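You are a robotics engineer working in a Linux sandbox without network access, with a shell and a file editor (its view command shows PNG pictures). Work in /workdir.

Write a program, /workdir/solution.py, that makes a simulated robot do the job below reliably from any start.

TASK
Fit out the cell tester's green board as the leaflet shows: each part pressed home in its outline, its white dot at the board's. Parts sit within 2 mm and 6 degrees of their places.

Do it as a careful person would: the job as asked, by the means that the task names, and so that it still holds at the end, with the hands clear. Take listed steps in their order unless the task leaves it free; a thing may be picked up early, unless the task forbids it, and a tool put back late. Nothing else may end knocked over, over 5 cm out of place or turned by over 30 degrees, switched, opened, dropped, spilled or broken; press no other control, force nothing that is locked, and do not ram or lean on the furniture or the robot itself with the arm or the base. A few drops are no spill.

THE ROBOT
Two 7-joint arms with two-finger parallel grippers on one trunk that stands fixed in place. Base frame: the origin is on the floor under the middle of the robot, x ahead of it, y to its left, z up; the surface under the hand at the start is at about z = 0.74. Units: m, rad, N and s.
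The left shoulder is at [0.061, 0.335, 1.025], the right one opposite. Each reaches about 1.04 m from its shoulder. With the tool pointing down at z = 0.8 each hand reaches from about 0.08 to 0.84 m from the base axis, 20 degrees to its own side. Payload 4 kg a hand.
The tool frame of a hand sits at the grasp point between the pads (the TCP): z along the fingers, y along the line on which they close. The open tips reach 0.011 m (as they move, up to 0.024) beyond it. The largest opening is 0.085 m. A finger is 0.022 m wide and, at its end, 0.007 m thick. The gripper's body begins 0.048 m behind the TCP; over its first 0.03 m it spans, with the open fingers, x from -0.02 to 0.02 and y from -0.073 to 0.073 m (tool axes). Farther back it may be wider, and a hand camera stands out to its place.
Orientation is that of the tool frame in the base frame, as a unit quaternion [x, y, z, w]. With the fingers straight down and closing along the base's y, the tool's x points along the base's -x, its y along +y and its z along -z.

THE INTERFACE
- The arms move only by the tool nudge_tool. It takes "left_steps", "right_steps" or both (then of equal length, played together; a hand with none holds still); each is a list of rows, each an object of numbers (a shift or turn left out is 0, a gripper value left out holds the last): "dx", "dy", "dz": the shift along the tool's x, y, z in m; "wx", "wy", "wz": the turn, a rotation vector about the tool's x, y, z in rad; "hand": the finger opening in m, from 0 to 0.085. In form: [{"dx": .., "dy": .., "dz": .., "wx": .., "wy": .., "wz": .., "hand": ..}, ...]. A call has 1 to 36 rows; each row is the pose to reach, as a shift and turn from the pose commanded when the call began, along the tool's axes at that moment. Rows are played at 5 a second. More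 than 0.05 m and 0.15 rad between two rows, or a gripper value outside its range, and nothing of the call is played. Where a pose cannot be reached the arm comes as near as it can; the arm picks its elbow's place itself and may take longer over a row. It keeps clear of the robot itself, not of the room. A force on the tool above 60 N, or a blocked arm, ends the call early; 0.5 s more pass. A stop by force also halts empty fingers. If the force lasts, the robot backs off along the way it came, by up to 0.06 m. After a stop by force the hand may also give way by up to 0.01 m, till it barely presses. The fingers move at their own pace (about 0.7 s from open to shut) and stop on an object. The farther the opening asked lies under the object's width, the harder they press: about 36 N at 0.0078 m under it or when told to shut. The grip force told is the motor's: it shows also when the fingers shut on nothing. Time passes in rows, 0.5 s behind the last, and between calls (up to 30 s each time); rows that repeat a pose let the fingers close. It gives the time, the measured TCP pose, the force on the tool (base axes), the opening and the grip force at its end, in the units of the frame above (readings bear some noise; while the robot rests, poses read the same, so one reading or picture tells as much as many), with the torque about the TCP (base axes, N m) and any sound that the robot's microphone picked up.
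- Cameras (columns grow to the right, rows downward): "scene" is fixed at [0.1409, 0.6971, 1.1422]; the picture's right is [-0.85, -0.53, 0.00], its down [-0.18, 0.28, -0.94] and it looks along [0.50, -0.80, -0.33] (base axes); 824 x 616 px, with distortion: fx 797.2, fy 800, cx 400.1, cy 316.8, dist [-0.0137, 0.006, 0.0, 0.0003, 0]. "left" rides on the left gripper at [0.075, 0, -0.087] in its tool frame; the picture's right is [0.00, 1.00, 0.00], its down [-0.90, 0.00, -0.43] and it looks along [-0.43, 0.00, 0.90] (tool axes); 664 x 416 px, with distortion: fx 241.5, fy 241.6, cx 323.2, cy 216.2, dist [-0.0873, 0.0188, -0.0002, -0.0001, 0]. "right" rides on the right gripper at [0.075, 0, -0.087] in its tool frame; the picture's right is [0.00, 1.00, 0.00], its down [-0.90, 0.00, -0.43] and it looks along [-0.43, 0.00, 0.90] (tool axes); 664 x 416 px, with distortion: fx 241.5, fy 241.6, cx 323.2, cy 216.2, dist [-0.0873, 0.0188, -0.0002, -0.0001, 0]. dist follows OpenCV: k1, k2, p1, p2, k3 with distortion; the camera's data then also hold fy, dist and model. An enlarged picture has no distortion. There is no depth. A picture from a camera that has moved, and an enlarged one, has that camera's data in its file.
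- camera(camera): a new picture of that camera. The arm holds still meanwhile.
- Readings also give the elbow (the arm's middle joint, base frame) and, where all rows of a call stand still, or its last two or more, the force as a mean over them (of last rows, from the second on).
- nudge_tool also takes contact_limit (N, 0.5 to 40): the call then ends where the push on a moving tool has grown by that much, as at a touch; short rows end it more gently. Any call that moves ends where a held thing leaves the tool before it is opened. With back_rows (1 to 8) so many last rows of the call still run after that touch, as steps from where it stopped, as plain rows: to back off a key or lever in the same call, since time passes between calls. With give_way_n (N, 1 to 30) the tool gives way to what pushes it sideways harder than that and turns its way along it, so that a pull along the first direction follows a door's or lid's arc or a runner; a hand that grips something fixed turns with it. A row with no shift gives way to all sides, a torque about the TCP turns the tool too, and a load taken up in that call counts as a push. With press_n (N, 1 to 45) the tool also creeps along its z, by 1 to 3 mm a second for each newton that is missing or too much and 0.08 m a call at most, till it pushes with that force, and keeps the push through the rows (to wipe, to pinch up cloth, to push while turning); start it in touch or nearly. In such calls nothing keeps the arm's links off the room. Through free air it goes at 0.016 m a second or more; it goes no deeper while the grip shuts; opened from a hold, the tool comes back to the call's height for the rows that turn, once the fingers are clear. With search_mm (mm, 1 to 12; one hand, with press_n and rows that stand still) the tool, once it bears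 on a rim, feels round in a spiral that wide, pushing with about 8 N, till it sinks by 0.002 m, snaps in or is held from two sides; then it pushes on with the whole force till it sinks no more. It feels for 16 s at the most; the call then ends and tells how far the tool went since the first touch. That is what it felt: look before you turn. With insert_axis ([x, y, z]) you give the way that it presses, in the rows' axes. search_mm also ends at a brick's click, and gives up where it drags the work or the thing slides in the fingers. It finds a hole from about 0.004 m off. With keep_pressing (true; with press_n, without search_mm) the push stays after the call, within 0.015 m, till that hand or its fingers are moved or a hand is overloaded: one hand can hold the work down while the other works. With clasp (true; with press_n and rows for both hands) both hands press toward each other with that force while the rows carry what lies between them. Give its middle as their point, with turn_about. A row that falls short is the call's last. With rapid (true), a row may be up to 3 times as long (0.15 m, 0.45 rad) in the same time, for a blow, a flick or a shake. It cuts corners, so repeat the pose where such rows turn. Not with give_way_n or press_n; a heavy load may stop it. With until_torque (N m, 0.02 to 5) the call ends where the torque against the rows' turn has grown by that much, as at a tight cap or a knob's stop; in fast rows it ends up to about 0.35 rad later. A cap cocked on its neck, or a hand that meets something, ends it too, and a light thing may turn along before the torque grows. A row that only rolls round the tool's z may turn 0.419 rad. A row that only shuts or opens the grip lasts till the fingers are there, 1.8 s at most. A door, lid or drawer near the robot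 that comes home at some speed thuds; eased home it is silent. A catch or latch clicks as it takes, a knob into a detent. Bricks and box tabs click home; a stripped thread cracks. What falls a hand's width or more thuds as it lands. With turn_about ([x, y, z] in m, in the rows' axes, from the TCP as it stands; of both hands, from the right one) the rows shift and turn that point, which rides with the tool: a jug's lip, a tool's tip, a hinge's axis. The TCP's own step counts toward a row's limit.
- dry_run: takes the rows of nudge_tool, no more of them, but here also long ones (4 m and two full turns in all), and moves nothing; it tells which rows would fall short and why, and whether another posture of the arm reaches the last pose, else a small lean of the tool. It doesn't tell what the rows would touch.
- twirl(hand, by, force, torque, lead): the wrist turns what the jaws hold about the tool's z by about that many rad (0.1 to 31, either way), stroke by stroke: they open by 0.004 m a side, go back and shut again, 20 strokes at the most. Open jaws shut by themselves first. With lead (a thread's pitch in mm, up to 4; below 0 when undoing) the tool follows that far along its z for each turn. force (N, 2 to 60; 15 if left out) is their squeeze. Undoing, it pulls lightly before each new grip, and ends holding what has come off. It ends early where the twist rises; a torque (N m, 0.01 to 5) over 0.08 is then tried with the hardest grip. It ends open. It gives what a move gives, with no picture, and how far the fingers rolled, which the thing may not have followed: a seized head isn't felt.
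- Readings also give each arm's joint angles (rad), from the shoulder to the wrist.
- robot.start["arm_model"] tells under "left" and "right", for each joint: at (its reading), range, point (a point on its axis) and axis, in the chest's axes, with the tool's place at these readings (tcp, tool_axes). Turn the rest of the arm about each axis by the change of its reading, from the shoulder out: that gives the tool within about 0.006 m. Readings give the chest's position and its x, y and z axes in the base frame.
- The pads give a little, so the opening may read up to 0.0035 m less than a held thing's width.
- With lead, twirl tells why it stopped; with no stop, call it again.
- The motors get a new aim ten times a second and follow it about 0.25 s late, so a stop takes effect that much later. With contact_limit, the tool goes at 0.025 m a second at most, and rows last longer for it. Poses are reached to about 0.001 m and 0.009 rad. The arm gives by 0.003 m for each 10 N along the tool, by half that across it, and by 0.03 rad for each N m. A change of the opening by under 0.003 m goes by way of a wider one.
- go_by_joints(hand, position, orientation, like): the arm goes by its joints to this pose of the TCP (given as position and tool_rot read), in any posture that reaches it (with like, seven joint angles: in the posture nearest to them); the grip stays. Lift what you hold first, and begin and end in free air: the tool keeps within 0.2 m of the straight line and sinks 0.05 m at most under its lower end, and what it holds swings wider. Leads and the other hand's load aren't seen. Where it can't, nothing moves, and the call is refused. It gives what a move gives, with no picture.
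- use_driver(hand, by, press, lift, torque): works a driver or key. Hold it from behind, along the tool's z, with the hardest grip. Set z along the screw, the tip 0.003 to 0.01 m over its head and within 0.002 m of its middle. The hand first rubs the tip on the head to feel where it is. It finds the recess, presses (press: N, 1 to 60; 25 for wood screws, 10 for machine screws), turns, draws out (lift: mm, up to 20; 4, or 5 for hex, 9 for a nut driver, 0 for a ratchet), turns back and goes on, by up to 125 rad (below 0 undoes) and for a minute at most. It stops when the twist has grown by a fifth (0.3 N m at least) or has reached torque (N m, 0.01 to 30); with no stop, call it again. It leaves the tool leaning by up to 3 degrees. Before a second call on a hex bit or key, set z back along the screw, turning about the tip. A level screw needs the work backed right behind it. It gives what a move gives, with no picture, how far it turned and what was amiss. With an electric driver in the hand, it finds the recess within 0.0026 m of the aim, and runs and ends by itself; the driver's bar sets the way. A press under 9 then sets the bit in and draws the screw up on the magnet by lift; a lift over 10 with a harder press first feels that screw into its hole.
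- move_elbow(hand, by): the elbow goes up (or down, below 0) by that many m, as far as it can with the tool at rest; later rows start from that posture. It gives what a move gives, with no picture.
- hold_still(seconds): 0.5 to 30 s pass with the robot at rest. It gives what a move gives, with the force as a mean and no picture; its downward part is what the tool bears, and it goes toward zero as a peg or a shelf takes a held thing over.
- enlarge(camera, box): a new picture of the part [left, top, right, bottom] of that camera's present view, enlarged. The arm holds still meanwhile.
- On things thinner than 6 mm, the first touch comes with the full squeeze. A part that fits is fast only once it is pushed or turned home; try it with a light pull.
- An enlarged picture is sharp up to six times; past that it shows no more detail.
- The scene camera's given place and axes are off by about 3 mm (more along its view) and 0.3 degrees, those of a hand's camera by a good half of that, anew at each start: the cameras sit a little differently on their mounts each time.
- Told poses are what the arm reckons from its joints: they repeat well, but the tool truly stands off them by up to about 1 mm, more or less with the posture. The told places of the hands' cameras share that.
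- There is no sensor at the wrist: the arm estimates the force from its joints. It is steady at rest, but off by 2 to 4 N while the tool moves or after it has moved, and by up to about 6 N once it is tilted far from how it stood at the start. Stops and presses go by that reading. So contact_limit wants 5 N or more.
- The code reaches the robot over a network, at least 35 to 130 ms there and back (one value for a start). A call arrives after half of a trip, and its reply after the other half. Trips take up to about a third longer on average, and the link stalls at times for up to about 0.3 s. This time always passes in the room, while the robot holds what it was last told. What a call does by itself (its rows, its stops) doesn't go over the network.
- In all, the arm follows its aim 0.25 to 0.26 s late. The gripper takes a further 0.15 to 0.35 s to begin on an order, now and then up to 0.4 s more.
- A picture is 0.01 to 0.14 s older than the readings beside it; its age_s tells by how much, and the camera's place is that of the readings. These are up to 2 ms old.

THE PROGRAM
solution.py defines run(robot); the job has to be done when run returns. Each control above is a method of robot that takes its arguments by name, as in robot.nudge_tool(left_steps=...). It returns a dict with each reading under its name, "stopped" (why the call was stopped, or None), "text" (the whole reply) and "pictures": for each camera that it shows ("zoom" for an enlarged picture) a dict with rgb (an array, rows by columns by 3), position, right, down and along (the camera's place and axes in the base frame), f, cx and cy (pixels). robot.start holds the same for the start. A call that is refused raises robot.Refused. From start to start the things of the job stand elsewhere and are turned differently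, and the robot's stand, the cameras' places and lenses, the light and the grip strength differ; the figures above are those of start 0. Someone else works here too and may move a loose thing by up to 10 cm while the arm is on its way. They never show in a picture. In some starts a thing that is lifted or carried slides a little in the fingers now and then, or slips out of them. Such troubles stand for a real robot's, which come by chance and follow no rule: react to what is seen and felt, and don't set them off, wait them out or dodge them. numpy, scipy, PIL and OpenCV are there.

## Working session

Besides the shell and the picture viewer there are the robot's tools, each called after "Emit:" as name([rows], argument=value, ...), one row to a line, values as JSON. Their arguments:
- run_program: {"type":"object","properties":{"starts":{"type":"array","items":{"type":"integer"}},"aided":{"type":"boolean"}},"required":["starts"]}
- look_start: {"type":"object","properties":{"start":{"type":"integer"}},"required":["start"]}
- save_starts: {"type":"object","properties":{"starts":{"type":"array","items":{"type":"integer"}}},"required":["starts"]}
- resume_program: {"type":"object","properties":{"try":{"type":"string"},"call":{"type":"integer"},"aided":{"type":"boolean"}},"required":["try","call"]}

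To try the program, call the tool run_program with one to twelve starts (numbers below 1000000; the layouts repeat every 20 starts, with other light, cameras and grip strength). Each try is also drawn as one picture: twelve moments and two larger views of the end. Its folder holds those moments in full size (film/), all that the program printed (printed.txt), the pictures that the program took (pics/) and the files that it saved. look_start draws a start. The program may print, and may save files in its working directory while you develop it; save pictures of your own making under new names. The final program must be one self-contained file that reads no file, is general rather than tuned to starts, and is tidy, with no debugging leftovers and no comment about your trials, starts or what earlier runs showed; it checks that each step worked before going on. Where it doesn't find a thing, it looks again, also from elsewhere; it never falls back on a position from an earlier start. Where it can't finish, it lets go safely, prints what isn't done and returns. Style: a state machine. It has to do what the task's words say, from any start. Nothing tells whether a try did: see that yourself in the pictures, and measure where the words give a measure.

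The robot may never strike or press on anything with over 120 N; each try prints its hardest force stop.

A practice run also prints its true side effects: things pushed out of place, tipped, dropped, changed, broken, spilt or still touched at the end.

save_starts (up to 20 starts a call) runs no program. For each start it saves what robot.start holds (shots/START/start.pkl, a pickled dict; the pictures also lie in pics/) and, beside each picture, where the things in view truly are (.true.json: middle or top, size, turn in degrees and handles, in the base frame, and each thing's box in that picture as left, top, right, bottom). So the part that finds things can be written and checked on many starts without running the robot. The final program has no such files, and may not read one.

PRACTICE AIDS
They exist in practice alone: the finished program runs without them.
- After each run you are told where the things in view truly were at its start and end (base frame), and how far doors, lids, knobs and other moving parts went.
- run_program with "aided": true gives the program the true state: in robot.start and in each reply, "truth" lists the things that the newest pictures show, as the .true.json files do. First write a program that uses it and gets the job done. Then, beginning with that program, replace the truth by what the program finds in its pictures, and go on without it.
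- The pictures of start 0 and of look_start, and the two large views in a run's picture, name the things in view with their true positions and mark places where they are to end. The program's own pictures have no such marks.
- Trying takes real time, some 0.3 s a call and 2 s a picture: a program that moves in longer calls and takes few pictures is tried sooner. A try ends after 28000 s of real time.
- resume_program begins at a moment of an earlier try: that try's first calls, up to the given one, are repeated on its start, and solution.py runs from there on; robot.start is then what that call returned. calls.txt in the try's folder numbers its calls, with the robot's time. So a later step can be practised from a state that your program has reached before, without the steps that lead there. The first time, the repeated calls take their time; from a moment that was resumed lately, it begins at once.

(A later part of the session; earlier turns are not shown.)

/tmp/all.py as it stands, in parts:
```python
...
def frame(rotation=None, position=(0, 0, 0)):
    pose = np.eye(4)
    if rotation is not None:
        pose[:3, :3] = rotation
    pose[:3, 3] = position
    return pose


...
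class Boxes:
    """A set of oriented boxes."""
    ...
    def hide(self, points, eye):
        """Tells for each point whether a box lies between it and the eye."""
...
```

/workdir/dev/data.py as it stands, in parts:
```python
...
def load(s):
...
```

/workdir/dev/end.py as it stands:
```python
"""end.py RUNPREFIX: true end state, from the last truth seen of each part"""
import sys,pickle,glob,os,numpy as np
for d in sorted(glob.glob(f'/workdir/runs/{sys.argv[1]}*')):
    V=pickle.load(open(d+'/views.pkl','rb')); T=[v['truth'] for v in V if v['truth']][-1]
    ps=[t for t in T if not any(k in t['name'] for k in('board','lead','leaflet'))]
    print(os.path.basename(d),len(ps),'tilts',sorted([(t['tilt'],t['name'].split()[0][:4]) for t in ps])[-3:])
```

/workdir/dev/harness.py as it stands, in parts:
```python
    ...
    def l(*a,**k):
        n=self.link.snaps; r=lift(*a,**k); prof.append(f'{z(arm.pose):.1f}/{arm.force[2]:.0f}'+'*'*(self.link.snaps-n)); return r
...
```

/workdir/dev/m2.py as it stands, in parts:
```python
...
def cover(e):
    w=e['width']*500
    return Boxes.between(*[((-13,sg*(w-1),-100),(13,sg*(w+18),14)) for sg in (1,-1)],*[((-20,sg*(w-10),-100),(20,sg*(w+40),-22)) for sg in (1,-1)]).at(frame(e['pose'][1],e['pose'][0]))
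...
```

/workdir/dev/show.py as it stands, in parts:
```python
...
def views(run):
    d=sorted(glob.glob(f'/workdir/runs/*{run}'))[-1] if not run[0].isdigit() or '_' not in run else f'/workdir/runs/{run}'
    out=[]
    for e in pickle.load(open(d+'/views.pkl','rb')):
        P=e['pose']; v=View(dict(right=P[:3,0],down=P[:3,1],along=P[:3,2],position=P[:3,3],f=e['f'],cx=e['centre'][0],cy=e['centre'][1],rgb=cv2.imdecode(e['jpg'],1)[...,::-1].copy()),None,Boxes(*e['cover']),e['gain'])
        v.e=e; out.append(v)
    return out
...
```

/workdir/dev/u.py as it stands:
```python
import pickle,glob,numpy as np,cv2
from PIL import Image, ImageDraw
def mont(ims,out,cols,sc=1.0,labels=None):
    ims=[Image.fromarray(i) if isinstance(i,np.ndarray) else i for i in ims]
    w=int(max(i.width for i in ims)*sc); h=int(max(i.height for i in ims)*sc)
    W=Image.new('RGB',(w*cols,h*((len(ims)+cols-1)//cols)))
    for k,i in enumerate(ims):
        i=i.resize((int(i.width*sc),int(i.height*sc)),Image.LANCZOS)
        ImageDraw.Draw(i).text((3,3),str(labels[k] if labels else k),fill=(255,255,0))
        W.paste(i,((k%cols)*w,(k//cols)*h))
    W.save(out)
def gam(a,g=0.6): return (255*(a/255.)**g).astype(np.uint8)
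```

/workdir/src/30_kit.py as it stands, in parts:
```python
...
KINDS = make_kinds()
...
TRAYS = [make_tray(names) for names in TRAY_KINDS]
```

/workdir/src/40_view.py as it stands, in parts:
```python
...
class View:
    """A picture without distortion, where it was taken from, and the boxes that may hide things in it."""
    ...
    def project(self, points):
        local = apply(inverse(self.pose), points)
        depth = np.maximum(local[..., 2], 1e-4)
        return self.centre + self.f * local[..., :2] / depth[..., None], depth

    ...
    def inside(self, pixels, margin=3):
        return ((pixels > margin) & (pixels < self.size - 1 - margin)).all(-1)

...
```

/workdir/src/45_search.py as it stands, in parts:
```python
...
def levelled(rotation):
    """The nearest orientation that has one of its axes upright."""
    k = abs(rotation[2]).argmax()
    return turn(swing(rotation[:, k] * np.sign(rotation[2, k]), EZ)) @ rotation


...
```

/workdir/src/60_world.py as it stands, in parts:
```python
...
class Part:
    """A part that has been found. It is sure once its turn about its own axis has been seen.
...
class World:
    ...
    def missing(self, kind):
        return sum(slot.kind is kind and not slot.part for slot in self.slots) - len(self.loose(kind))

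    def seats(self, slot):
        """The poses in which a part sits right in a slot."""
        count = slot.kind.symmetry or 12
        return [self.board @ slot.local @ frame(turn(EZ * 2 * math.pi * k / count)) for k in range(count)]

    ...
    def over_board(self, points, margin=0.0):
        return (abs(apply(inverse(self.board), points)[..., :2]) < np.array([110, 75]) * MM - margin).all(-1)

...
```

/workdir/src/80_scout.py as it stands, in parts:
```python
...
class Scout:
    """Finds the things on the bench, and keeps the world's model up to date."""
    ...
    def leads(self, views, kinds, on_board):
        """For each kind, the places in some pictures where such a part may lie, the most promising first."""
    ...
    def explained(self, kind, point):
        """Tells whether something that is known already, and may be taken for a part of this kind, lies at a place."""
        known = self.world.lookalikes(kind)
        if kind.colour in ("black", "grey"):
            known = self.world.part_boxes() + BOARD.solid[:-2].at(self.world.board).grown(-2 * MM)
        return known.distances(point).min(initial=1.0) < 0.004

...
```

Emit:
run_program(starts=[200,201,202,203,205,207], aided=true)

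```text
start 200: the program ran to its end; ended at 1526 s after 1175 calls; force stops 0; side effects: none; picture: runs/027_start200/film.png
truly, at the start (base frame, m): processor module middle [0.499, 0.014, 0.747], turned 107.0 degrees; relay middle [0.569, 0.118, 0.757], turned -147.0 degrees; charger card middle [0.718, 0.11, 0.763], turned -92.0 degrees; charger card middle [0.665, 0.25, 0.763], turned -92.0 degrees; terminal plug middle [0.543, -0.129, 0.746], turned -38.0 degrees; fuse middle [0.64, 0.345, 0.743], turned 25.0 degrees; buzzer middle [0.557, -0.018, 0.748], turned 26.0 degrees; display module middle [0.7, -0.326, 0.752], turned 108.0 degrees; radio module middle [0.578, -0.197, 0.746], turned 25.0 degrees; relay middle [0.738, -0.473, 0.748], turned -176.0 degrees; charger card middle [0.66, -0.274, 0.763], turned -90.0 degrees; charger card middle [0.66, -0.348, 0.763], turned -90.0 degrees; terminal plug middle [0.594, -0.388, 0.756], turned -129.0 degrees; knurled knob middle [0.635, -0.504, 0.748], turned 164.0 degrees; first module board middle [0.663, 0.184, 0.747], turned -92.0 degrees; green main board middle [0.7, -0.07, 0.759], turned -90.0 degrees
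truly, at the end (base frame, m): processor module middle [0.694, -0.008, 0.77], turned -90.0 degrees; relay middle [0.744, -0.13, 0.775], turned -89.0 degrees; charger card middle [0.746, -0.018, 0.778], turned -90.0 degrees; charger card middle [0.746, 0.02, 0.778], turned 90.0 degrees; terminal plug middle [0.646, 0.019, 0.774], turned -90.0 degrees; fuse middle [0.646, -0.065, 0.774], turned -91.0 degrees; buzzer middle [0.646, -0.11, 0.772], turned -90.0 degrees; display module middle [0.694, -0.136, 0.771], turned -90.0 degrees; radio module middle [0.694, -0.069, 0.77], turned -90.0 degrees; relay middle [0.744, -0.164, 0.775], turned -90.0 degrees; charger card middle [0.746, -0.055, 0.778], turned 90.0 degrees; charger card middle [0.746, -0.093, 0.778], turned 90.0 degrees; terminal plug middle [0.646, -0.022, 0.774], turned -89.0 degrees; knurled knob middle [0.646, -0.154, 0.778], turned 86.0 degrees; second module board middle [0.66, -0.34, 0.747], turned -90.0 degrees; yellow lead middle [0.777, -0.532, 0.742]
Trouble: the processor was not gripped
All parts are fitted.
done 14 t 1525.8

start 201: the program ran to its end; ended at 1712 s after 1285 calls; force stops 0; side effects: none; picture: runs/027_start201/film.png
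truly, at the start (base frame, m): processor module middle [0.496, 0.248, 0.749], turned -161.0 degrees; relay middle [0.792, 0.368, 0.751], turned -31.0 degrees; charger card middle [0.668, 0.228, 0.763], turned -90.0 degrees; charger card middle [0.61, 0.366, 0.763], turned -90.0 degrees; terminal plug middle [0.477, 0.362, 0.746], turned -34.0 degrees; fuse middle [0.493, 0.117, 0.743], turned 20.0 degrees; buzzer middle [0.538, 0.17, 0.747], turned 175.0 degrees; display module middle [0.523, -0.201, 0.752], turned 123.0 degrees; radio module middle [0.711, -0.249, 0.75], turned 168.0 degrees; relay middle [0.588, -0.113, 0.751], turned -2.0 degrees; charger card middle [0.61, -0.174, 0.763], turned -90.0 degrees; charger card middle [0.61, -0.248, 0.763], turned -90.0 degrees; terminal plug middle [0.617, -0.386, 0.746], turned 114.0 degrees; knurled knob middle [0.572, -0.349, 0.754], turned 33.0 degrees; first module board middle [0.61, 0.3, 0.747], turned -90.0 degrees; second module board middle [0.61, -0.24, 0.747], turned -90.0 degrees
truly, at the end (base frame, m): processor module middle [0.644, 0.092, 0.77], turned -90.0 degrees; relay middle [0.694, -0.03, 0.775], turned -91.0 degrees; charger card middle [0.696, 0.082, 0.778], turned -90.0 degrees; charger card middle [0.696, 0.12, 0.779], turned -90.0 degrees; terminal plug middle [0.596, 0.118, 0.774], turned -90.0 degrees; fuse middle [0.596, 0.034, 0.773], turned -90.0 degrees; buzzer middle [0.596, -0.01, 0.772], turned -90.0 degrees; display module middle [0.644, -0.036, 0.77], turned -90.0 degrees; radio module middle [0.644, 0.03, 0.77], turned -90.0 degrees; relay middle [0.694, -0.064, 0.775], turned -91.0 degrees; charger card middle [0.696, 0.044, 0.778], turned 90.0 degrees; charger card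 middle [0.696, 0.006, 0.778], turned 90.0 degrees; terminal plug middle [0.596, 0.078, 0.774], turned -90.0 degrees; knurled knob middle [0.596, -0.054, 0.778], turned 159.0 degrees; black lead middle [0.727, -0.532, 0.742]; green lead middle [0.728, -0.632, 0.742]
Trouble: the card has left the hand
Trouble: dropped relay
Trouble: the right arm was held up on its way
Trouble: the left arm was held up on its way
Trouble: dropped fuse
All parts are fitted.
done 14 t 1712.1

start 202: the program ran to its end; ended at 1567 s after 1216 calls; force stops 0; side effects: none; picture: runs/027_start202/film.png
truly, at the start (base frame, m): processor module middle [0.734, 0.279, 0.747], turned 58.0 degrees; relay middle [0.553, 0.012, 0.748], turned -21.0 degrees; charger card middle [0.668, 0.078, 0.763], turned -90.0 degrees; charger card middle [0.61, 0.216, 0.763], turned -90.0 degrees; terminal plug middle [0.463, 0.007, 0.746], turned 160.0 degrees; fuse middle [0.53, 0.136, 0.748], turned 14.0 degrees; buzzer middle [0.709, 0.222, 0.748], turned -86.0 degrees; display module middle [0.512, -0.373, 0.749], turned 98.0 degrees; radio module middle [0.487, -0.108, 0.746], turned 69.0 degrees; relay middle [0.629, -0.542, 0.751], turned -33.0 degrees; charger card middle [0.61, -0.324, 0.763], turned -90.0 degrees; charger card middle [0.61, -0.398, 0.763], turned -90.0 degrees; terminal plug middle [0.55, -0.253, 0.746], turned -74.0 degrees; knurled knob middle [0.677, -0.511, 0.751], turned -7.0 degrees; first module board middle [0.61, 0.15, 0.747], turned -90.0 degrees; green main board middle [0.65, -0.12, 0.759], turned -90.0 degrees
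truly, at the end (base frame, m): processor module middle [0.644, -0.058, 0.77], turned -90.0 degrees; relay middle [0.694, -0.179, 0.775], turned -90.0 degrees; charger card middle [0.696, -0.068, 0.778], turned -90.0 degrees; charger card middle [0.696, -0.03, 0.778], turned 89.0 degrees; terminal plug middle [0.596, -0.032, 0.774], turned -90.0 degrees; fuse middle [0.596, -0.117, 0.773], turned -90.0 degrees; buzzer middle [0.596, -0.16, 0.772], turned -90.0 degrees; display module middle [0.644, -0.186, 0.77], turned -89.0 degrees; radio module middle [0.644, -0.12, 0.77], turned -90.0 degrees; relay middle [0.694, -0.214, 0.775], turned -90.0 degrees; charger card middle [0.696, -0.105, 0.778], turned -90.0 degrees; charger card middle [0.696, -0.143, 0.779], turned -90.0 degrees; terminal plug middle [0.596, -0.072, 0.774], turned -89.0 degrees; knurled knob middle [0.596, -0.204, 0.778], turned -155.0 degrees; second module board middle [0.61, -0.39, 0.747], turned -90.0 degrees; yellow lead middle [0.727, -0.582, 0.742]
Trouble: the radio was not gripped
Trouble: dropped card
Trouble: the left arm was held up on its way
Trouble: dropped plug
Trouble: the left arm was held up on its way
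All parts are fitted.
done 14 t 1566.7

start 203: the program ran to its end; ended at 1392 s after 1127 calls; force stops 0; side effects: none; picture: runs/027_start203/film.png
truly, at the start (base frame, m): processor module middle [0.541, 0.286, 0.747], turned 7.0 degrees; relay middle [0.451, -0.19, 0.751], turned -14.0 degrees; charger card middle [0.65, 0.073, 0.763], turned -88.0 degrees; charger card middle [0.587, 0.209, 0.763], turned -88.0 degrees; terminal plug middle [0.529, -0.103, 0.746], turned -151.0 degrees; fuse middle [0.576, 0.102, 0.748], turned 175.0 degrees; buzzer middle [0.602, 0.255, 0.748], turned -10.0 degrees; display module middle [0.685, -0.356, 0.753], turned -117.0 degrees; radio module middle [0.516, -0.192, 0.746], turned -173.0 degrees; relay middle [0.745, -0.475, 0.751], turned -71.0 degrees; charger card middle [0.601, -0.334, 0.763], turned -92.0 degrees; charger card middle [0.598, -0.408, 0.763], turned -92.0 degrees; terminal plug middle [0.425, -0.136, 0.746], turned -38.0 degrees; knurled knob middle [0.631, -0.425, 0.754], turned 131.0 degrees; first module board middle [0.589, 0.143, 0.747], turned -88.0 degrees; green main board middle [0.65, -0.12, 0.759], turned -90.0 degrees
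truly, at the end (base frame, m): processor module middle [0.644, -0.058, 0.77], turned -90.0 degrees; relay middle [0.694, -0.18, 0.775], turned -90.0 degrees; charger card middle [0.696, -0.068, 0.778], turned -90.0 degrees; charger card middle [0.696, -0.03, 0.778], turned 90.0 degrees; terminal plug middle [0.596, -0.032, 0.774], turned -90.0 degrees; fuse middle [0.596, -0.116, 0.774], turned 90.0 degrees; buzzer middle [0.596, -0.16, 0.772], turned 90.0 degrees; display module middle [0.644, -0.186, 0.77], turned -90.0 degrees; radio module middle [0.644, -0.12, 0.771], turned -90.0 degrees; relay middle [0.694, -0.214, 0.775], turned -90.0 degrees; charger card middle [0.696, -0.106, 0.778], turned -90.0 degrees; charger card middle [0.696, -0.144, 0.778], turned -90.0 degrees; terminal plug middle [0.596, -0.072, 0.774], turned -90.0 degrees; knurled knob middle [0.596, -0.204, 0.778], turned 82.0 degrees; second module board middle [0.598, -0.4, 0.747], turned -92.0 degrees; yellow lead middle [0.727, -0.582, 0.742]
Trouble: dropped radio
Trouble: dropped fuse
All parts are fitted.
done 14 t 1391.7

start 205: the program ran to its end; ended at 1940 s after 1445 calls; force stops 0; side effects: none; picture: runs/027_start205/film.png
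truly, at the start (base frame, m): processor module middle [0.552, 0.172, 0.747], turned 74.0 degrees; relay middle [0.619, 0.05, 0.751], turned -158.0 degrees; charger card middle [0.778, 0.091, 0.763], turned -92.0 degrees; charger card middle [0.724, 0.231, 0.763], turned -92.0 degrees; terminal plug middle [0.688, 0.165, 0.752], turned -58.0 degrees; fuse middle [0.609, -0.032, 0.743], turned 132.0 degrees; buzzer middle [0.654, 0.02, 0.748], turned 12.0 degrees; display module middle [0.559, -0.285, 0.746], turned 27.0 degrees; radio module middle [0.861, -0.364, 0.746], turned 78.0 degrees; relay middle [0.574, -0.397, 0.751], turned 62.0 degrees; charger card middle [0.725, -0.329, 0.763], turned -92.0 degrees; charger card middle [0.722, -0.403, 0.763], turned -92.0 degrees; terminal plug middle [0.635, -0.092, 0.746], turned 13.0 degrees; knurled knob middle [0.718, -0.365, 0.754], turned -89.0 degrees; green main board middle [0.75, -0.12, 0.759], turned -90.0 degrees; second module board middle [0.723, -0.395, 0.747], turned -92.0 degrees
truly, at the end (base frame, m): processor module middle [0.744, -0.058, 0.77], turned -90.0 degrees; relay middle [0.795, -0.18, 0.775], turned -89.0 degrees; charger card middle [0.796, -0.067, 0.778], turned -90.0 degrees; charger card middle [0.796, -0.029, 0.778], turned -90.0 degrees; terminal plug middle [0.696, -0.031, 0.774], turned -90.0 degrees; fuse middle [0.696, -0.116, 0.773], turned -90.0 degrees; buzzer middle [0.696, -0.16, 0.772], turned 90.0 degrees; display module middle [0.745, -0.186, 0.77], turned -90.0 degrees; radio module middle [0.744, -0.119, 0.77], turned -90.0 degrees; relay middle [0.795, -0.213, 0.775], turned -90.0 degrees; charger card middle [0.796, -0.106, 0.778], turned -89.0 degrees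; charger card middle [0.796, -0.143, 0.778], turned -90.0 degrees; terminal plug middle [0.696, -0.072, 0.774], turned -91.0 degrees; knurled knob middle [0.697, -0.204, 0.778], turned -137.0 degrees; second module board middle [0.723, -0.395, 0.747], turned -92.0 degrees
Trouble: dropped display
Trouble: no display was found
All parts are fitted.
done 14 t 1940.2

start 207: the program ran to its end; ended at 1375 s after 1058 calls; force stops 0; side effects: none; picture: runs/027_start207/film.png
truly, at the start (base frame, m): processor module middle [0.645, 0.373, 0.749], turned 124.0 degrees; relay middle [0.44, 0.086, 0.751], turned 62.0 degrees; charger card middle [0.618, 0.178, 0.763], turned -90.0 degrees; charger card middle [0.56, 0.316, 0.763], turned -90.0 degrees; terminal plug middle [0.544, 0.287, 0.752], turned 139.0 degrees; fuse middle [0.541, 0.395, 0.743], turned -6.0 degrees; buzzer middle [0.475, 0.155, 0.754], turned -135.0 degrees; display module middle [0.555, -0.46, 0.746], turned -89.0 degrees; radio module middle [0.67, -0.272, 0.746], turned 129.0 degrees; relay middle [0.442, -0.242, 0.751], turned 75.0 degrees; charger card middle [0.56, -0.224, 0.763], turned -90.0 degrees; charger card middle [0.56, -0.298, 0.763], turned -90.0 degrees; terminal plug middle [0.612, -0.258, 0.752], turned 160.0 degrees; knurled knob middle [0.692, -0.223, 0.748], turned -126.0 degrees; second module board middle [0.56, -0.29, 0.747], turned -90.0 degrees; first module board middle [0.56, 0.25, 0.747], turned -90.0 degrees
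truly, at the end (base frame, m): processor module middle [0.594, 0.042, 0.771], turned -90.0 degrees; relay middle [0.644, -0.08, 0.775], turned -90.0 degrees; charger card middle [0.646, 0.032, 0.778], turned 90.0 degrees; charger card middle [0.646, 0.07, 0.778], turned -90.0 degrees; terminal plug middle [0.546, 0.068, 0.774], turned -90.0 degrees; fuse middle [0.546, -0.015, 0.774], turned 90.0 degrees; buzzer middle [0.546, -0.06, 0.772], turned -90.0 degrees; display module middle [0.594, -0.086, 0.77], turned -90.0 degrees; radio module middle [0.594, -0.02, 0.77], turned -90.0 degrees; relay middle [0.644, -0.114, 0.775], turned -90.0 degrees; charger card middle [0.646, -0.006, 0.778], turned -90.0 degrees; charger card middle [0.646, -0.044, 0.778], turned -90.0 degrees; terminal plug middle [0.546, 0.028, 0.774], turned -90.0 degrees; knurled knob middle [0.546, -0.104, 0.778], turned 32.0 degrees; black lead middle [0.677, -0.582, 0.742]; yellow lead middle [0.677, -0.482, 0.742]
Trouble: dropped card
All parts are fitted.
done 14 t 1375.4
```

```bash
cd /workdir; python3 dev/end.py 027; for s in 201 202; do grep -n -B7 -A3 'held up' runs/027_start$s/log.txt | cut -c1-330; echo; done
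```

```text
027_start200 14 tilts [(1, 'rela'), (2, 'fuse'), (2, 'rela')]
027_start201 14 tilts [(0, 'term'), (1, 'char'), (1, 'fuse')]
027_start202 14 tilts [(0, 'term'), (1, 'term'), (2, 'char')]
027_start203 14 tilts [(1, 'radi'), (1, 'rela'), (1, 'rela')]
027_start205 14 tilts [(0, 'term'), (1, 'fuse'), (2, 'rela')]
027_start207 14 tilts [(2, 'char'), (2, 'fuse'), (2, 'radi')]
542-1394.9 #1048     settle [-0.0 0.8 -0.2] -> [-0.1 0.2 -0.7] 0.2deg 9 calls
543-1396.7 #1049     nudge r {'contact_limit': 6.0} pos [489.3 126.3 763.8] F [-0.2 -0.3 3.5] w 32.8  
544-1400.7 #1052 INSPECT fuse13
545-1401.8 #1054     v138 hold d [-0.5 0.0 -0.1] [-0.4 0.4 -0.9] e 0.79 c 0.98  
546-1401.8 #1054     plan r Handover 7.3 x90@[0 -3 -7] > x0@[0 0 7] 0.6s
547-1401.8 #1054 HAND_OVER fuse13
548-1407.4 #1056     nudge r {} pos [517.0 35.6 851.5] F [-0.2 0.5 0.6] w 0.0 stopped in row 20 (right hand): the held thing left the tool; the commanded pose is now the measured one 
549:1409.6 #1058 !!! Trouble the right arm was held up on its way
550-1409.6 #1058 RECOVER fuse13
551-1412.2 #1061 SEARCH fuse13
552-1427.2 #1073     v140 sight fuse ev 246 e 0.89 c 0.98 at [545.7 155.9 740.7] tilt 86 0.6s
--
560-1442.0 #1084     settle [-0.8 0.2 -0.5] -> [-0.6 0.2 -0.1] 0.2deg 2 calls
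561-1443.8 #1085     nudge l {'contact_limit': 6.0} pos [544.8 160.9 765.4] F [-0.8 0.5 3.7] w 33.6  
562-1448.0 #1088 INSPECT fuse13
563-1449.1 #1090     v142 hold d [-0.1 0.0 0.1] [-0.3 0.1 0.1] e 0.84 c 0.72  
564-1449.1 #1090     plan l Handover 6.9 x75@[-0 1 -6] > x15@[0 -5 9] 0.5s
565-1449.1 #1090 HAND_OVER fuse13
566-1453.4 #1092     nudge l {} pos [536.8 21.0 844.3] F [1.4 0.7 1.1] w 0.0 stopped in row 13 (left hand): the held thing left the tool; the commanded pose is now the measured one 
567:1455.5 #1094 !!! Trouble the left arm was held up on its way
568-1455.5 #1094 RECOVER fuse13
569-1458.2 #1097 SEARCH fuse13
570-1482.3 #1115     v146 sight fuse ev 147 e 0.85 c 0.72 at [533.7 80.5 736.1] tilt 87 1.1s

280- 695.3 #529     settle [-0.3 -0.7 -0.4] -> [-0.2 -0.6 -0.1] 0.4deg 2 calls
281- 697.0 #530     nudge l {'contact_limit': 6.0} pos [515.6 -47.2 763.0] F [-0.5 -0.4 3.2] w 40.0  
282- 700.9 #533 INSPECT card6
283- 703.0 #536     v79 hold d [-0.0 0.0 0.2] [-0.3 0.2 0.2] e 0.72 c 0.93  
284- 703.0 #536     plan l Handover 9.2 x90@[-0 -2 -0] > x0@[0 0 17] 0.5s
285- 703.0 #536 HAND_OVER card6
286- 709.6 #538     nudge l {} pos [529.5 3.1 853.1] F [0.1 1.0 0.1] w 0.0 stopped in row 25 (left hand): the held thing left the tool; the commanded pose is now the measured one 
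287: 710.6 #539 !!! Trouble the left arm was held up on its way
288- 710.6 #539 RECOVER card6
289- 713.2 #542 SEARCH card6
290- 720.8 #550     v81 sight card ev 64 e 0.73 c 0.98 at [479.1 -45.9 753.4] tilt 90 0.9s
--
474-1161.6 #893     nudge l {'contact_limit': 9.0} pos [486.1 -78.2 769.5] F [-0.5 1.4 1.0] w 34.0  
475-1163.7 #895     settle [0.1 -0.3 -0.2] -> [0.1 -0.5 0.1] 0.4deg 2 calls
476-1167.6 #898 INSPECT plug10
477-1169.9 #901     v126 hold d [-0.2 0.1 0.1] [0.0 -0.0 -0.2] e 0.83 c 0.96  
478-1169.9 #901     plan l Handover 4.1 x75@[-0 -1 -7] > x15@[-0 -0 9] 0.4s
479-1169.9 #901 HAND_OVER plug10
480-1173.2 #903     nudge l {} pos [504.5 -43.0 850.6] F [-1.1 0.8 0.5] w 0.0 stopped in row 10 (left hand): the held thing left the tool; the commanded pose is now the measured one 
481:1175.3 #905 !!! Trouble the left arm was held up on its way
482-1175.3 #905 RECOVER plug10
483-1177.8 #908 SEARCH plug10
484-1184.5 #916     v128 sight plug ev 218 e 0.89 c 0.84 at [520.6 -72.4 746.1] tilt 92 0.9s
```

```bash
cd /workdir; awk '/DROPPED/{f=1} f{print} /APPROACH display/&&f{exit}' runs/027_start205/log.txt | grep -v 'tray\|settle' | cut -c1-150 | head -80; cat dev/track.py
```

```text
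 372.9 #255 !!! Trouble DROPPED
 372.9 #255 RECOVER display2
 376.5 #259 SEARCH display2
 383.8 #267     v47 sight display ev -43 e 0.42 c 0.39 at [784.9 -214.1 765.0] tilt 91 1.3s
 388.8 #271     v48 sight display ev -20 e 0.53 c 0.38 at [700.0 -72.8 752.3] tilt 89 2.5s
 395.4 #275     v49 sight display ev -111 e 0.22 c 0.50 at [702.5 -58.2 773.3] tilt 56 1.1s
 400.8 #279     v50 sight display ev -39 e 0.49 c 0.29 at [801.1 -140.7 771.6] tilt 90 1.4s
 405.6 #283     v51 sight display ev -66 e 0.35 c 0.49 at [790.8 -119.9 767.8] tilt 74 1.9s
 412.5 #288     v52 sight display ev -65 e 0.45 c 0.10 at [728.7 -330.2 752.9] tilt 89 2.0s
 418.8 #292     v53 sight display ev -87 e 0.17 c 0.37 at [721.5 -342.1 756.6] tilt 112 1.1s
 425.9 #297     v54 sight display ev -111 e 0.34 c 0.34 at [794.9 -128.4 759.4] tilt 76 2.0s
 431.6 #301     v55 sight display ev 41 e 0.44 c 0.62 at [793.9 -39.8 769.3] tilt 79 3.4s
 452.3 #315     v58 sight display ev -22 e 0.54 c 0.38 at [791.7 -215.8 779.1] tilt 88 2.5s
 459.4 #320     v59 sight display ev -58 e 0.29 c 0.53 at [794.7 -221.3 771.5] tilt 129 1.0s
 464.6 #324     v60 sight display ev -72 e 0.23 c 0.36 at [691.5 -28.9 769.6] tilt 87 0.9s
 469.3 #328     v61 sight display ev -165 e 0.16 c 0.37 at [795.0 -199.4 764.2] tilt 121 0.9s
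 475.1 #333     v62 sight display ev 12 e 0.56 c 0.50 at [798.1 -104.5 774.2] tilt 83 3.2s
 481.8 #337     v63 sight display ev -106 e 0.25 c 0.52 at [789.2 -85.5 771.5] tilt 57 1.1s
 486.5 #341     v64 sight display ev 50 e 0.58 c 0.67 at [791.5 -66.8 772.4] tilt 82 2.7s
 495.1 #345     v65 sight display ev -51 e 0.30 c 0.54 at [793.0 -51.8 764.6] tilt 76 0.8s
 499.3 #349     v66 sight display ev 35 e 0.26 c 0.59 at [787.6 -160.7 766.9] tilt 174 0.9s
 568.7 #387     v79 sight display ev -89 e 0.17 c 0.41 at [707.9 -204.6 767.9] tilt 87 0.9s
 575.8 #392     v80 sight display ev 537 e 0.37 c 0.95 at [1035.4 -560.8 749.7] tilt 142 1.2s
 582.8 #397     v81 sight display ev 507 e 0.17 c 0.99 at [1043.0 -560.4 752.2] tilt 133 0.8s
 589.4 #401     v82 sight display ev -54 e 0.26 c 0.43 at [484.7 -210.7 749.9] tilt 91 0.7s
 593.3 #405     v83 sight display ev -83 e 0.27 c 0.35 at [489.6 -226.7 749.5] tilt 121 0.8s
 598.2 #409     v84 sight display ev -28 e 0.25 c 0.63 at [475.5 181.9 752.6] tilt 94 0.8s
 605.7 #415     v85 sight display ev -83 e 0.21 c 0.37 at [485.3 166.8 744.2] tilt 101 0.7s
 612.5 #420     v86 sight display ev -69 e 0.24 c 0.41 at [934.1 -568.1 753.8] tilt 91 1.2s
 617.3 #424     v87 sight display ev -36 e 0.32 c 0.52 at [476.3 -98.3 737.8] tilt 93 1.3s
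 681.7 #462     v100 sight display ev -66 e 0.24 c 0.44 at [477.5 -239.7 750.9] tilt 93 0.7s
 687.0 #467     v101 sight display ev -67 e 0.21 c 0.46 at [464.7 -69.8 752.0] tilt 90 0.7s
 691.6 #471     v102 sight display ev -23 e 0.30 c 0.59 at [481.2 225.4 753.8] tilt 89 0.8s
 699.5 #477     v103 sight display ev -57 e 0.41 c 0.34 at [486.6 211.8 752.8] tilt 104 1.2s
 706.8 #481     v104 sight display ev -12 e 0.23 c 0.69 at [935.3 -661.1 750.9] tilt 77 0.8s
 711.2 #485     v105 sight display ev -88 e 0.36 c 0.15 at [783.2 -549.2 752.6] tilt 88 1.6s
 716.4 #489     v106 sight display ev -45 e 0.24 c 0.55 at [471.7 -62.5 749.9] tilt 93 0.8s
 720.7 #493     v107 sight display ev -10 e 0.31 c 0.70 at [477.6 94.6 752.5] tilt 87 1.2s
 725.2 #497     v108 sight display ev -27 e 0.36 c 0.55 at [490.9 57.7 735.1] tilt 77 2.1s
 725.2 #497 !!! Trouble no display was found
 725.2 #497 RECOVER display2
 728.9 #499 SEARCH display2
 742.7 #509     v110 sight display ev -50 e 0.31 c 0.52 at [792.1 -195.3 772.0] tilt 90 3.2s
 751.2 #514     v111 sight display ev -96 e 0.26 c 0.48 at [790.6 -56.1 767.6] tilt 41 0.9s
 758.0 #519     v112 sight display ev 36 e 0.48 c 0.54 at [798.0 -213.8 761.6] tilt 95 2.4s
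 766.6 #523     v113 sight display ev -20 e 0.35 c 0.59 at [793.4 -129.9 774.3] tilt 95 3.0s
 789.7 #537     v116 sight display ev -94 e 0.42 c 0.11 at [692.8 -208.5 773.2] tilt 90 2.4s
 796.3 #542     v117 sight display ev -60 e 0.41 c 0.27 at [691.9 -116.6 765.6] tilt 91 1.9s
 801.6 #546     v118 sight display ev -26 e 0.69 c 0.15 at [736.9 -71.4 769.1] tilt 94 2.7s
 808.9 #550     v119 sight display ev -63 e 0.26 c 0.50 at [735.8 -74.4 762.5] tilt 115 0.9s
 813.7 #554     v120 sight display ev -95 e 0.21 c 0.46 at [690.9 -29.1 764.6] tilt 106 0.9s
 820.5 #558     v121 sight display ev -25 e 0.27 c 0.66 at [730.9 -62.9 776.3] tilt 115 1.0s
 831.0 #563     v122 sight display ev -78 e 0.30 c 0.46 at [793.0 -80.9 767.2] tilt 51 1.0s
 840.9 #568     v123 sight display ev 7 e 0.44 c 0.62 at [794.1 -235.6 772.5] tilt 124 2.7s
 846.8 #572     v124 sight display ev -101 e 0.27 c 0.50 at [796.7 -201.8 767.5] tilt 106 1.0s
 916.0 #612     v137 sight display ev 186 e 0.25 c 0.83 at [725.1 -208.9 777.9] tilt 86 1.1s
 922.3 #617     v138 sight display ev -21 e 0.30 c 0.60 at [478.9 25.9 740.5] tilt 90 2.1s
 932.5 #623     v139 sight display ev 89 e 0.24 c 0.98 at [473.6 17.5 744.1] tilt 94 0.9s
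 938.7 #628     v140 sight display ev -58 e 0.44 c 0.31 at [738.3 -4.3 776.0] tilt 93 2.3s
 946.1 #633     v141 sight display ev -21 e 0.26 c 0.66 at [479.4 2.0 749.8] tilt 92 0.8s
 952.4 #638     v142 sight display ev -87 e 0.16 c 0.38 at [470.7 -19.0 757.8] tilt 61 0.7s
 958.1 #642     v143 sight display ev -76 e 0.26 c 0.36 at [936.6 -542.9 753.9] tilt 84 0.9s
 962.4 #646     v144 sight display ev -111 e 0.41 c 0.00 at [854.8 -602.2 752.5] tilt 84 1.3s
 967.7 #650     v145 sight display ev -9 e 0.43 c 0.54 at [484.0 -37.9 751.3] tilt 92 1.3s
1030.9 #686     v158 sight display ev 543 e 0.78 c 0.79 at [730.0 -187.1 769.8] tilt 2 1.3s
1030.9 #686 APPROACH display2
"""track.py RUN key [max]: how a thing truly moved"""
import sys,pickle
def track(run,key,most=99):
    V=pickle.load(open(f'/workdir/runs/{run}/views.pkl','rb')); last=None; out=[]
    for n,v in enumerate(V):
        t=[(*[round(c*1e3) for c in x['centre']],int(x['yaw']),x['tilt']) for x in v['truth'] or [] if key in x['name']]
        if t and t!=last: out.append(f"v{n} {v['state'][:4]} "+' '.join(','.join(map(str,a)) for a in t)); last=t
    print(run,key,' | '.join(out[:most]))
if __name__=='__main__':
    for r in sys.argv[1].split(','): track(r,sys.argv[2],int(sys.argv[3]) if len(sys.argv)>3 else 99)
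```

```bash
cd /workdir/dev; cat lib.py; cat show.py; ls; python3 track.py 027_start205 display; ls ../runs/*/views.pkl | wc -l; grep -c -E 'DROPPED|left the' ../runs/*/log.txt | grep -v ':0' | wc -l; grep -E -B0 -A2 'Trouble' ../runs/02[0-7]*/log.txt | grep -E 'SEARCH (display|buzzer|knob)' | sed 's/.*runs.//; s/.log.txt//'
```

```text
import glob,sys,pickle,os
_d=os.path.dirname(os.path.dirname(os.path.abspath(__file__)))
for _f in sorted(glob.glob(_d+'/src/*.py')): exec(compile(open(_f).read(),_f,'exec'))
from u import mont,gam
np.set_printoptions(precision=2,suppress=True,linewidth=160)
def draw(view,items,sc=1,crop=None,g=0.7):
    im=cv2.resize(gam(view.rgb,g),None,fx=sc,fy=sc,interpolation=cv2.INTER_CUBIC)
    allp=[]
    for shape,pose in items:
        rows,pts,d,off,cl=match_edges(shape,pose,view,0.5*MM)
        if not len(rows): continue
        px=view.project(pts)[0]; allp.append(px)
        for p,o,c in zip(px,off,cl):
            ok=c>0.3 and abs(o)<0.25*MM
            cv2.circle(im,tuple(int(round(((x+.5)*sc-.5)*16)) for x in p),14,(0,255,255) if ok else (255,0,255),-1,cv2.LINE_AA,4)
    if crop and allp:
        a=np.vstack(allp); c=((a.min(0)+a.max(0))/2*sc).astype(int)
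        im=cv2.getRectSubPix(im,crop,tuple(map(float,c)))
    return im
def dimfit(build,par,groups,fixed=(),reaches=(1.5,1,.6,.4,.4,.3),view_hold=None,sig=1.0):
    """groups: list of [pose, views]; fits the named dimensions together with the poses"""
    names=[k for k in par if k not in fixed]; par=dict(par)
    for reach in reaches:
        sh=build(par); ds=[]
        for k in names:
            s2=build({**par,k:par[k]+1e-4})
            ds.append(s2 if s2.edges.shape==sh.edges.shape else sh)
        H=np.eye(len(names))/sig**2; g=np.zeros(len(names)); st=[]
        for G in groups:
            G[0]=fit(sh,G[0],G[1],(reach,reach),hold=FREE if len(G)<3 else G[2],prior=None if len(G)<4 else G[3])
            Js=[];Ps=[];es=[];ws=[]
            for v in G[1]:
                rows,pts,d,off,cl=match_edges(sh,G[0],v,reach*MM)
                if not len(rows): continue
                dl=d@G[0][:3,:3]
                r0,p0,ac,rim=sh.outline(apply(inverse(G[0]),v.eye)); ix=np.searchsorted(r0,rows)
                o=np.where(rim[ix,None],ac[ix],unit(sh.edges[rows,6:9]+sh.edges[rows,9:12]))
                Js.append(np.stack([(((s2.edges[rows,:3]-sh.edges[rows,:3])+o*(s2.edges[rows,12:13]-sh.edges[rows,12:13]))*dl).sum(1)/1e-4 for s2 in ds],1))
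                Ps.append(np.hstack([d,np.cross(pts-G[0][:3,3],d)])); es.append(off); ws.append(cl/(1+(off/(.3*reach*MM))**2)/EDGE_SPREAD**2)
            if not Js: continue
            J,P,e,w=map(np.concatenate,(Js,Ps,es,ws))
            A=P.T@(w[:,None]*P)+(FREE if len(G)<3 else G[2]); Bm=P.T@(w[:,None]*J)
            H+=J.T@(w[:,None]*J)-Bm.T@np.linalg.solve(A,Bm); g+=J.T@(w*e)
            st.append(np.sqrt((w*e*e).sum()/w.sum()))
        x=np.linalg.solve(H,g)
        for k,dx in zip(names,x): par[k]+=dx
    sd=np.sqrt(np.diag(np.linalg.inv(H)))
    print(' '.join(f'{k}={par[k]:.2f}'+('?' if s>0.1 else '') for k,s in zip(names,sd)),' rms',round(np.mean(st)*1e3,3))
    return par
"""show.py run view-numbers [-n no overlay] [-c cols] [-s scale] -> v/s.png"""
from lib import *
def views(run):
    d=sorted(glob.glob(f'/workdir/runs/*{run}'))[-1] if not run[0].isdigit() or '_' not in run else f'/workdir/runs/{run}'
    out=[]
    for e in pickle.load(open(d+'/views.pkl','rb')):
        P=e['pose']; v=View(dict(right=P[:3,0],down=P[:3,1],along=P[:3,2],position=P[:3,3],f=e['f'],cx=e['centre'][0],cy=e['centre'][1],rgb=cv2.imdecode(e['jpg'],1)[...,::-1].copy()),None,Boxes(*e['cover']),e['gain'])
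        v.e=e; out.append(v)
    return out
def opt(k,d): return type(d)(sys.argv[sys.argv.index(k)+1]) if k in sys.argv else d
if __name__=='__main__':
    ims=[]; a=[x for i,x in enumerate(sys.argv[1:],1) if not x.startswith('-') and sys.argv[i-1] not in('-c','-s')]
    for run,ns in zip(a[::2],a[1::2]):
        V=views(run)
        for n in map(int,ns.split(',')):
            v=V[n]; im=draw(v,[] if '-n' in sys.argv else [(BOARD if k=='board' else TRAYS[k] if k in(0,1) else KINDS[k].shape,P) for k,P in v.e['items']],opt('-s',1.0))
            cv2.putText(im,f'{run[-8:]} v{n} {v.e["state"]}',(4,14),0,0.45,(255,255,0),1); ims.append(im)
    c=min(opt('-c',2),len(ims)); ims+=[ims[0]*0]*(-len(ims)%c); h,w=ims[0].shape[:2]
    cv2.imwrite('/workdir/v/s.png',np.vstack([np.hstack([cv2.resize(i,(w,h)) for i in ims[k:k+c]]) for k in range(0,len(ims),c)])[...,::-1])
acc.py
base.py
build.sh
data.py
e1.py
e2.py
e3.py
e4.py
e5.py
e6.py
ed.py
end.py
harness.py
lib.py
m1.py
m2.py
m3.py
m4.py
m5.py
m6.py
mont.py
show.py
sum.py
t1.py
t10.py
t11.py
t2.py
t3.py
t4.py
t5.py
t6.py
t7.py
t8.py
t9.py
track.py
u.py
unused.py
027_start205 display v0 surv 559,-285,746,27,0 | v45 insp 559,-284,798,27,1 | v46 sear 730,-187,768,-100,0 | v161 insp 730,-187,820,-100,0 | v162 alig 745,-186,782,-90,1 | v164 veri 744,-186,770,-90,0 | v211 veri 744,-185,770,-90,0 | v220 veri 744,-186,770,-90,0 | v226 veri 745,-186,770,-90,0
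72
32
020_start0-1679.0 #1271 SEARCH buzzer12
020_start1-1845.1 #1371 SEARCH buzzer12
020_start18-1649.6 #1260 SEARCH buzzer12
020_start2- 432.5 #299 SEARCH display2
020_start5- 539.5 #402 SEARCH display2
020_start5- 623.5 #466 SEARCH display2
026_start111- 572.6 #407 SEARCH display2
026_start111-1690.3 #1300 SEARCH buzzer12
026_start119- 403.9 #268 SEARCH display2
027_start205- 376.5 #259 SEARCH display2
027_start205- 728.9 #499 SEARCH display2
```

```bash
cd /workdir/dev; python3 show.py 027_start205 46,56,57,109 -n; cat t10.py | head -50
```

```text
from lib import *
import pickle
st=pickle.load(open('/workdir/shots/0/start.pkl','rb'))
class R: start=st
L=Link(R)
a=L.arms[0]; print(a.shoulder,a.upper,a.lower,a.wrist, st['arm_model']['left']['range'])
def q2(a,P):
    line=P[:3,3]-a.wrist*P[:3,2]-a.shoulder; s=np.linalg.norm(line)
    return math.pi/2-math.asin(line[2]/s)-math.acos((a.upper**2+s*s-a.lower**2)/(2*a.upper*s)),s
print(q2(a,a.pose),st['left_joint angles'])
for p in [(0.34,0.54,0.97),(0.4,0.56,0.95),(0.42,0.56,0.93),(0.44,0.54,0.93),(0.45,0.335,0.95),(0.4,0.335,0.82),(0.5,0.33,0.95)]:
    print(p,np.round(q2(a,frame(DOWN,p)),2))
```

View /workdir/v/s.png

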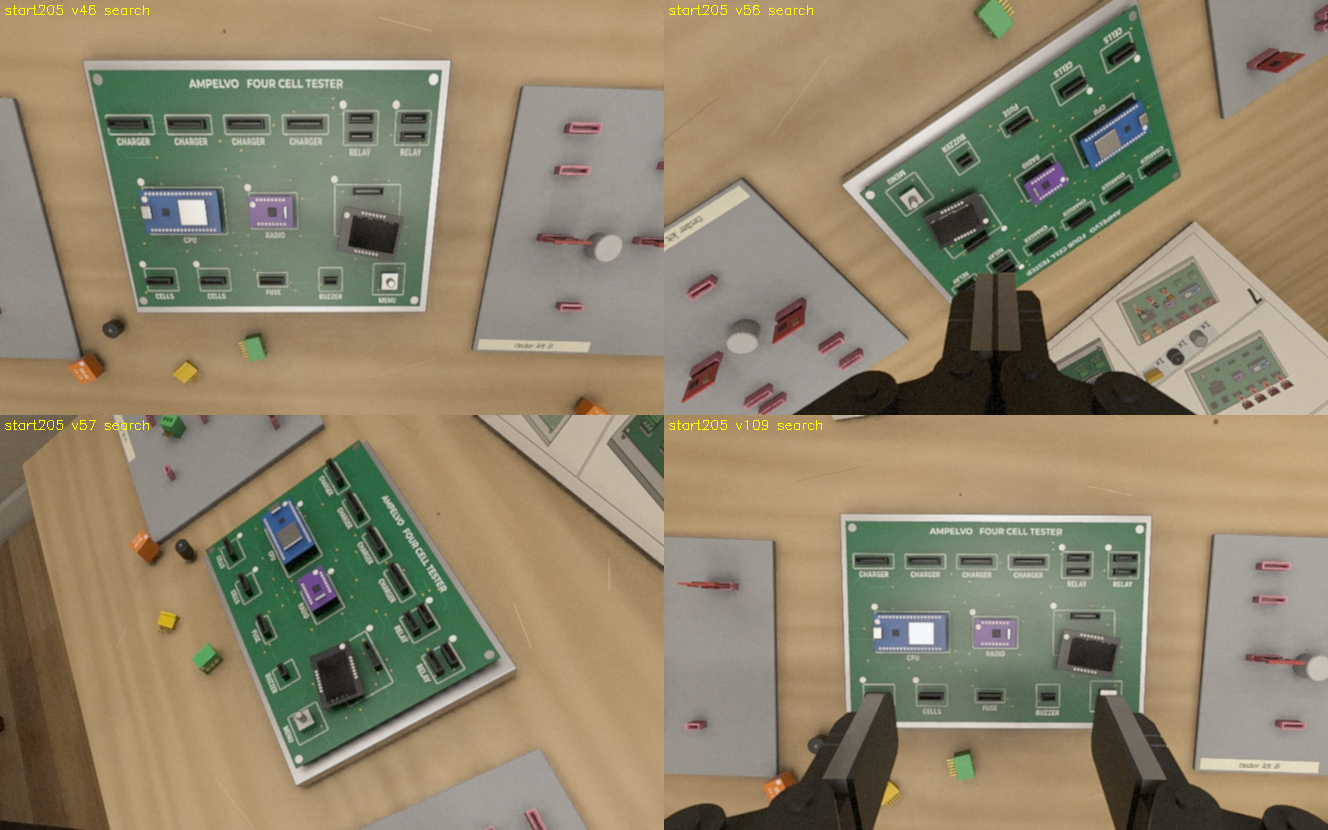

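```bash
cd /workdir/dev; cat > t12.py <<'EOF'
"""rank of the true place among the leads in wide search views"""
from show import *
KEY={'display':'display','buzzer':'buzzer','knob':'knob'}
class L0: arms=[]
def world_at(V,n):
    b=[P for v in V[:n] for k,P in v.e['items'] if k=='board'][-1]
    W=World(frame(levelled(b[:3,:3]),b[:3,3])); tr={}
    for v in V[:n]:
        for k,P in v.e['items']:
            if k in(0,1): tr[k]=P
    W.trays=[(TRAYS[k],P) for k,P in tr.items()]
    T=V[n].e['truth']
    for s in W.slots:
        seat=W.seats(s)[0]
        for t in T:
            if s.kind.name in t['name'] and np.linalg.norm(np.array(t['centre'][:2])-seat[:2,3])<0.003 and t['tilt']<5:
                s.part=Part(s.kind,seat); s.part.seated=True; W.parts.append(s.part)
    return W
if __name__=='__main__':
  for run in sys.argv[1].split(','):
    V=views(run); out=[]
    for n,v in enumerate(V):
        if v.e['state']!='search' or v.f>700 or not v.e['truth']: continue
        W=world_at(V,n); S=Scout(L0,W,None)
        for name in KEY:
            t=[np.array(t['centre']) for t in v.e['truth'] if name in t['name']]
            if not t or W.missing(KINDS[name])<1 or not v.inside(v.project(t[0])[0],20) or v.cover.hide(t[0][None],v.eye)[0]: continue
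            if not W.over_board(t[0],-0.02) or len(out)>11: continue
            kind=KINDS[name]; ls=[l for l in S.leads([v],[kind],True)[kind] if not S.explained(kind,l.point)]
            r=[k for k,l in enumerate(ls) if np.linalg.norm(l.point[:2]-t[0][:2])<0.014]
            out.append(f'v{n}{name[0]}:{r[0] if r else "-"}/{len(ls)}')
    print(run,' '.join(out),flush=True)
EOF
RUNS=$(ls ../runs/*/views.pkl | grep -E '/0(19|2[0-7])' | xargs -n1 dirname | xargs -n1 basename | tr '\n' ',' | sed 's/,$//'); echo $RUNS > /tmp/runs.txt; python3 t12.py $RUNS | grep :
```

```text
Traceback (most recent call last):
  File "/workdir/dev/t12.py", line 29, in <module>
    kind=KINDS[name]; ls=[l for l in S.leads([v],[kind],True)[kind] if not S.explained(kind,l.point)]
                                     ~~~~~~~^^^^^^^^^^^^^^^^^
  File "/workdir/src/80_scout.py", line 131, in leads
    if apart and world.leaflet.distances(point).min() > 0.014:
                 ~~~~~~~~~~~~~~~~~~~~~~~~~~~~~~~~~~^^
ValueError: zero-size array to reduction operation minimum which has no identity
```

```bash
cd /workdir/dev; sed -i "s/    T=V\[n\].e\['truth'\]/    T=V[n].e['truth']; W.leaflet=find_leaflet([],W.board,W.level)/" t12.py;  python3 t12.py $(cat /tmp/runs.txt) | grep : | tee /tmp/old.txt
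```

```text
Still running in the background as job /tmp/bash_jobs.1000/b656243cf12f (pid 21240).
```

```bash
cat /tmp/bash_jobs.1000/b656243cf12f/stdout; cat /tmp/old.txt; ps aux | grep t12 | head -3; cat /tmp/runs.txt | tr ',' '\n' | wc -l; nproc; free -m
```

```text
agent    21403  0.0  0.0   4320  2660 ?        S    06:38   0:00 grep t12
42
2
               total        used        free      shared  buff/cache   available
Mem:            3984         764        2893          13         581        3219
Swap:              0           0           0
```

```bash
kill -- -$(cat /tmp/bash_jobs.1000/b656243cf12f/pid); cd /workdir/dev; cat > t13.py <<'EOF'
"""collects wide views in which a loose display, buzzer or knob lies over the board"""
from t12 import *
C=[]
for run in sys.argv[1].split(','):
    E=pickle.load(open(f'/workdir/runs/{run}/views.pkl','rb')); 
    class Vv:
        def __init__(s,e): s.e=e
    V=[Vv(e) for e in E]; cnt=collections.Counter()
    for n,e in enumerate(E):
        if e['state']!='search' or e['f']>480 or not e['truth']: continue
        W=world_at(V,n); P=e['pose']
        v=View(dict(right=P[:3,0],down=P[:3,1],along=P[:3,2],position=P[:3,3],f=e['f'],cx=e['centre'][0],cy=e['centre'][1],rgb=np.zeros((416,664,3))),None,Boxes(*e['cover']),e['gain'])
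        for name in KEY:
            t=[np.array(t['centre']) for t in e['truth'] if name in t['name']]
            if not t or W.missing(KINDS[name])<1 or not v.inside(v.project(t[0])[0],20) or v.cover.hide(t[0][None],v.eye)[0]: continue
            if not W.over_board(t[0],-0.02) or cnt[name]>=4: continue
            cnt[name]+=1
            C.append(dict(run=run,n=n,name=name,t=t[0],e={k:x for k,x in e.items() if k!='truth'},board=W.board,trays=[(TRAYS.index(a),b) for a,b in W.trays],seated=[k for k,s in enumerate(W.slots) if s.part],on=bool(W.over_board(t[0]))))
pickle.dump(C,open('/workdir/v/dark.pkl','wb')); print(len(C),collections.Counter((c['run'],c['name'],c['on']) for c in C))
EOF
time timeout 500 python3 t13.py $(cat /tmp/runs.txt)
```

```text
real	8m20.026s
user	8m14.212s
sys	0m3.213s
```

```bash
cd /workdir/dev; ps aux | grep -c 't1[23].py'; sed -i "s/; W.leaflet=find_leaflet(\[\],W.board,W.level)/; W.leaflet=Boxes.between(((0,-225,-30),(120,225,305))).at(frame(None,(b[0,3]+0.16,b[1,3],W.level)))/" t12.py; time timeout 100 python3 t13.py 027_start205
```

```text
0
4 Counter({('027_start205', 'display', True): 4})
real	0m1.204s
user	0m1.081s
sys	0m0.132s
```

```bash
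cd /workdir/dev; time timeout 300 python3 t13.py $(cat /tmp/runs.txt)
```

```text
16 Counter({('020_start2', 'display', True): 4, ('027_start205', 'display', True): 4, ('026_start119', 'display', True): 3, ('022_start17', 'display', True): 2, ('020_start18', 'buzzer', True): 1, ('022_start15', 'display', True): 1, ('022_start2', 'display', True): 1})
real	0m5.781s
user	0m5.093s
sys	0m0.577s
```

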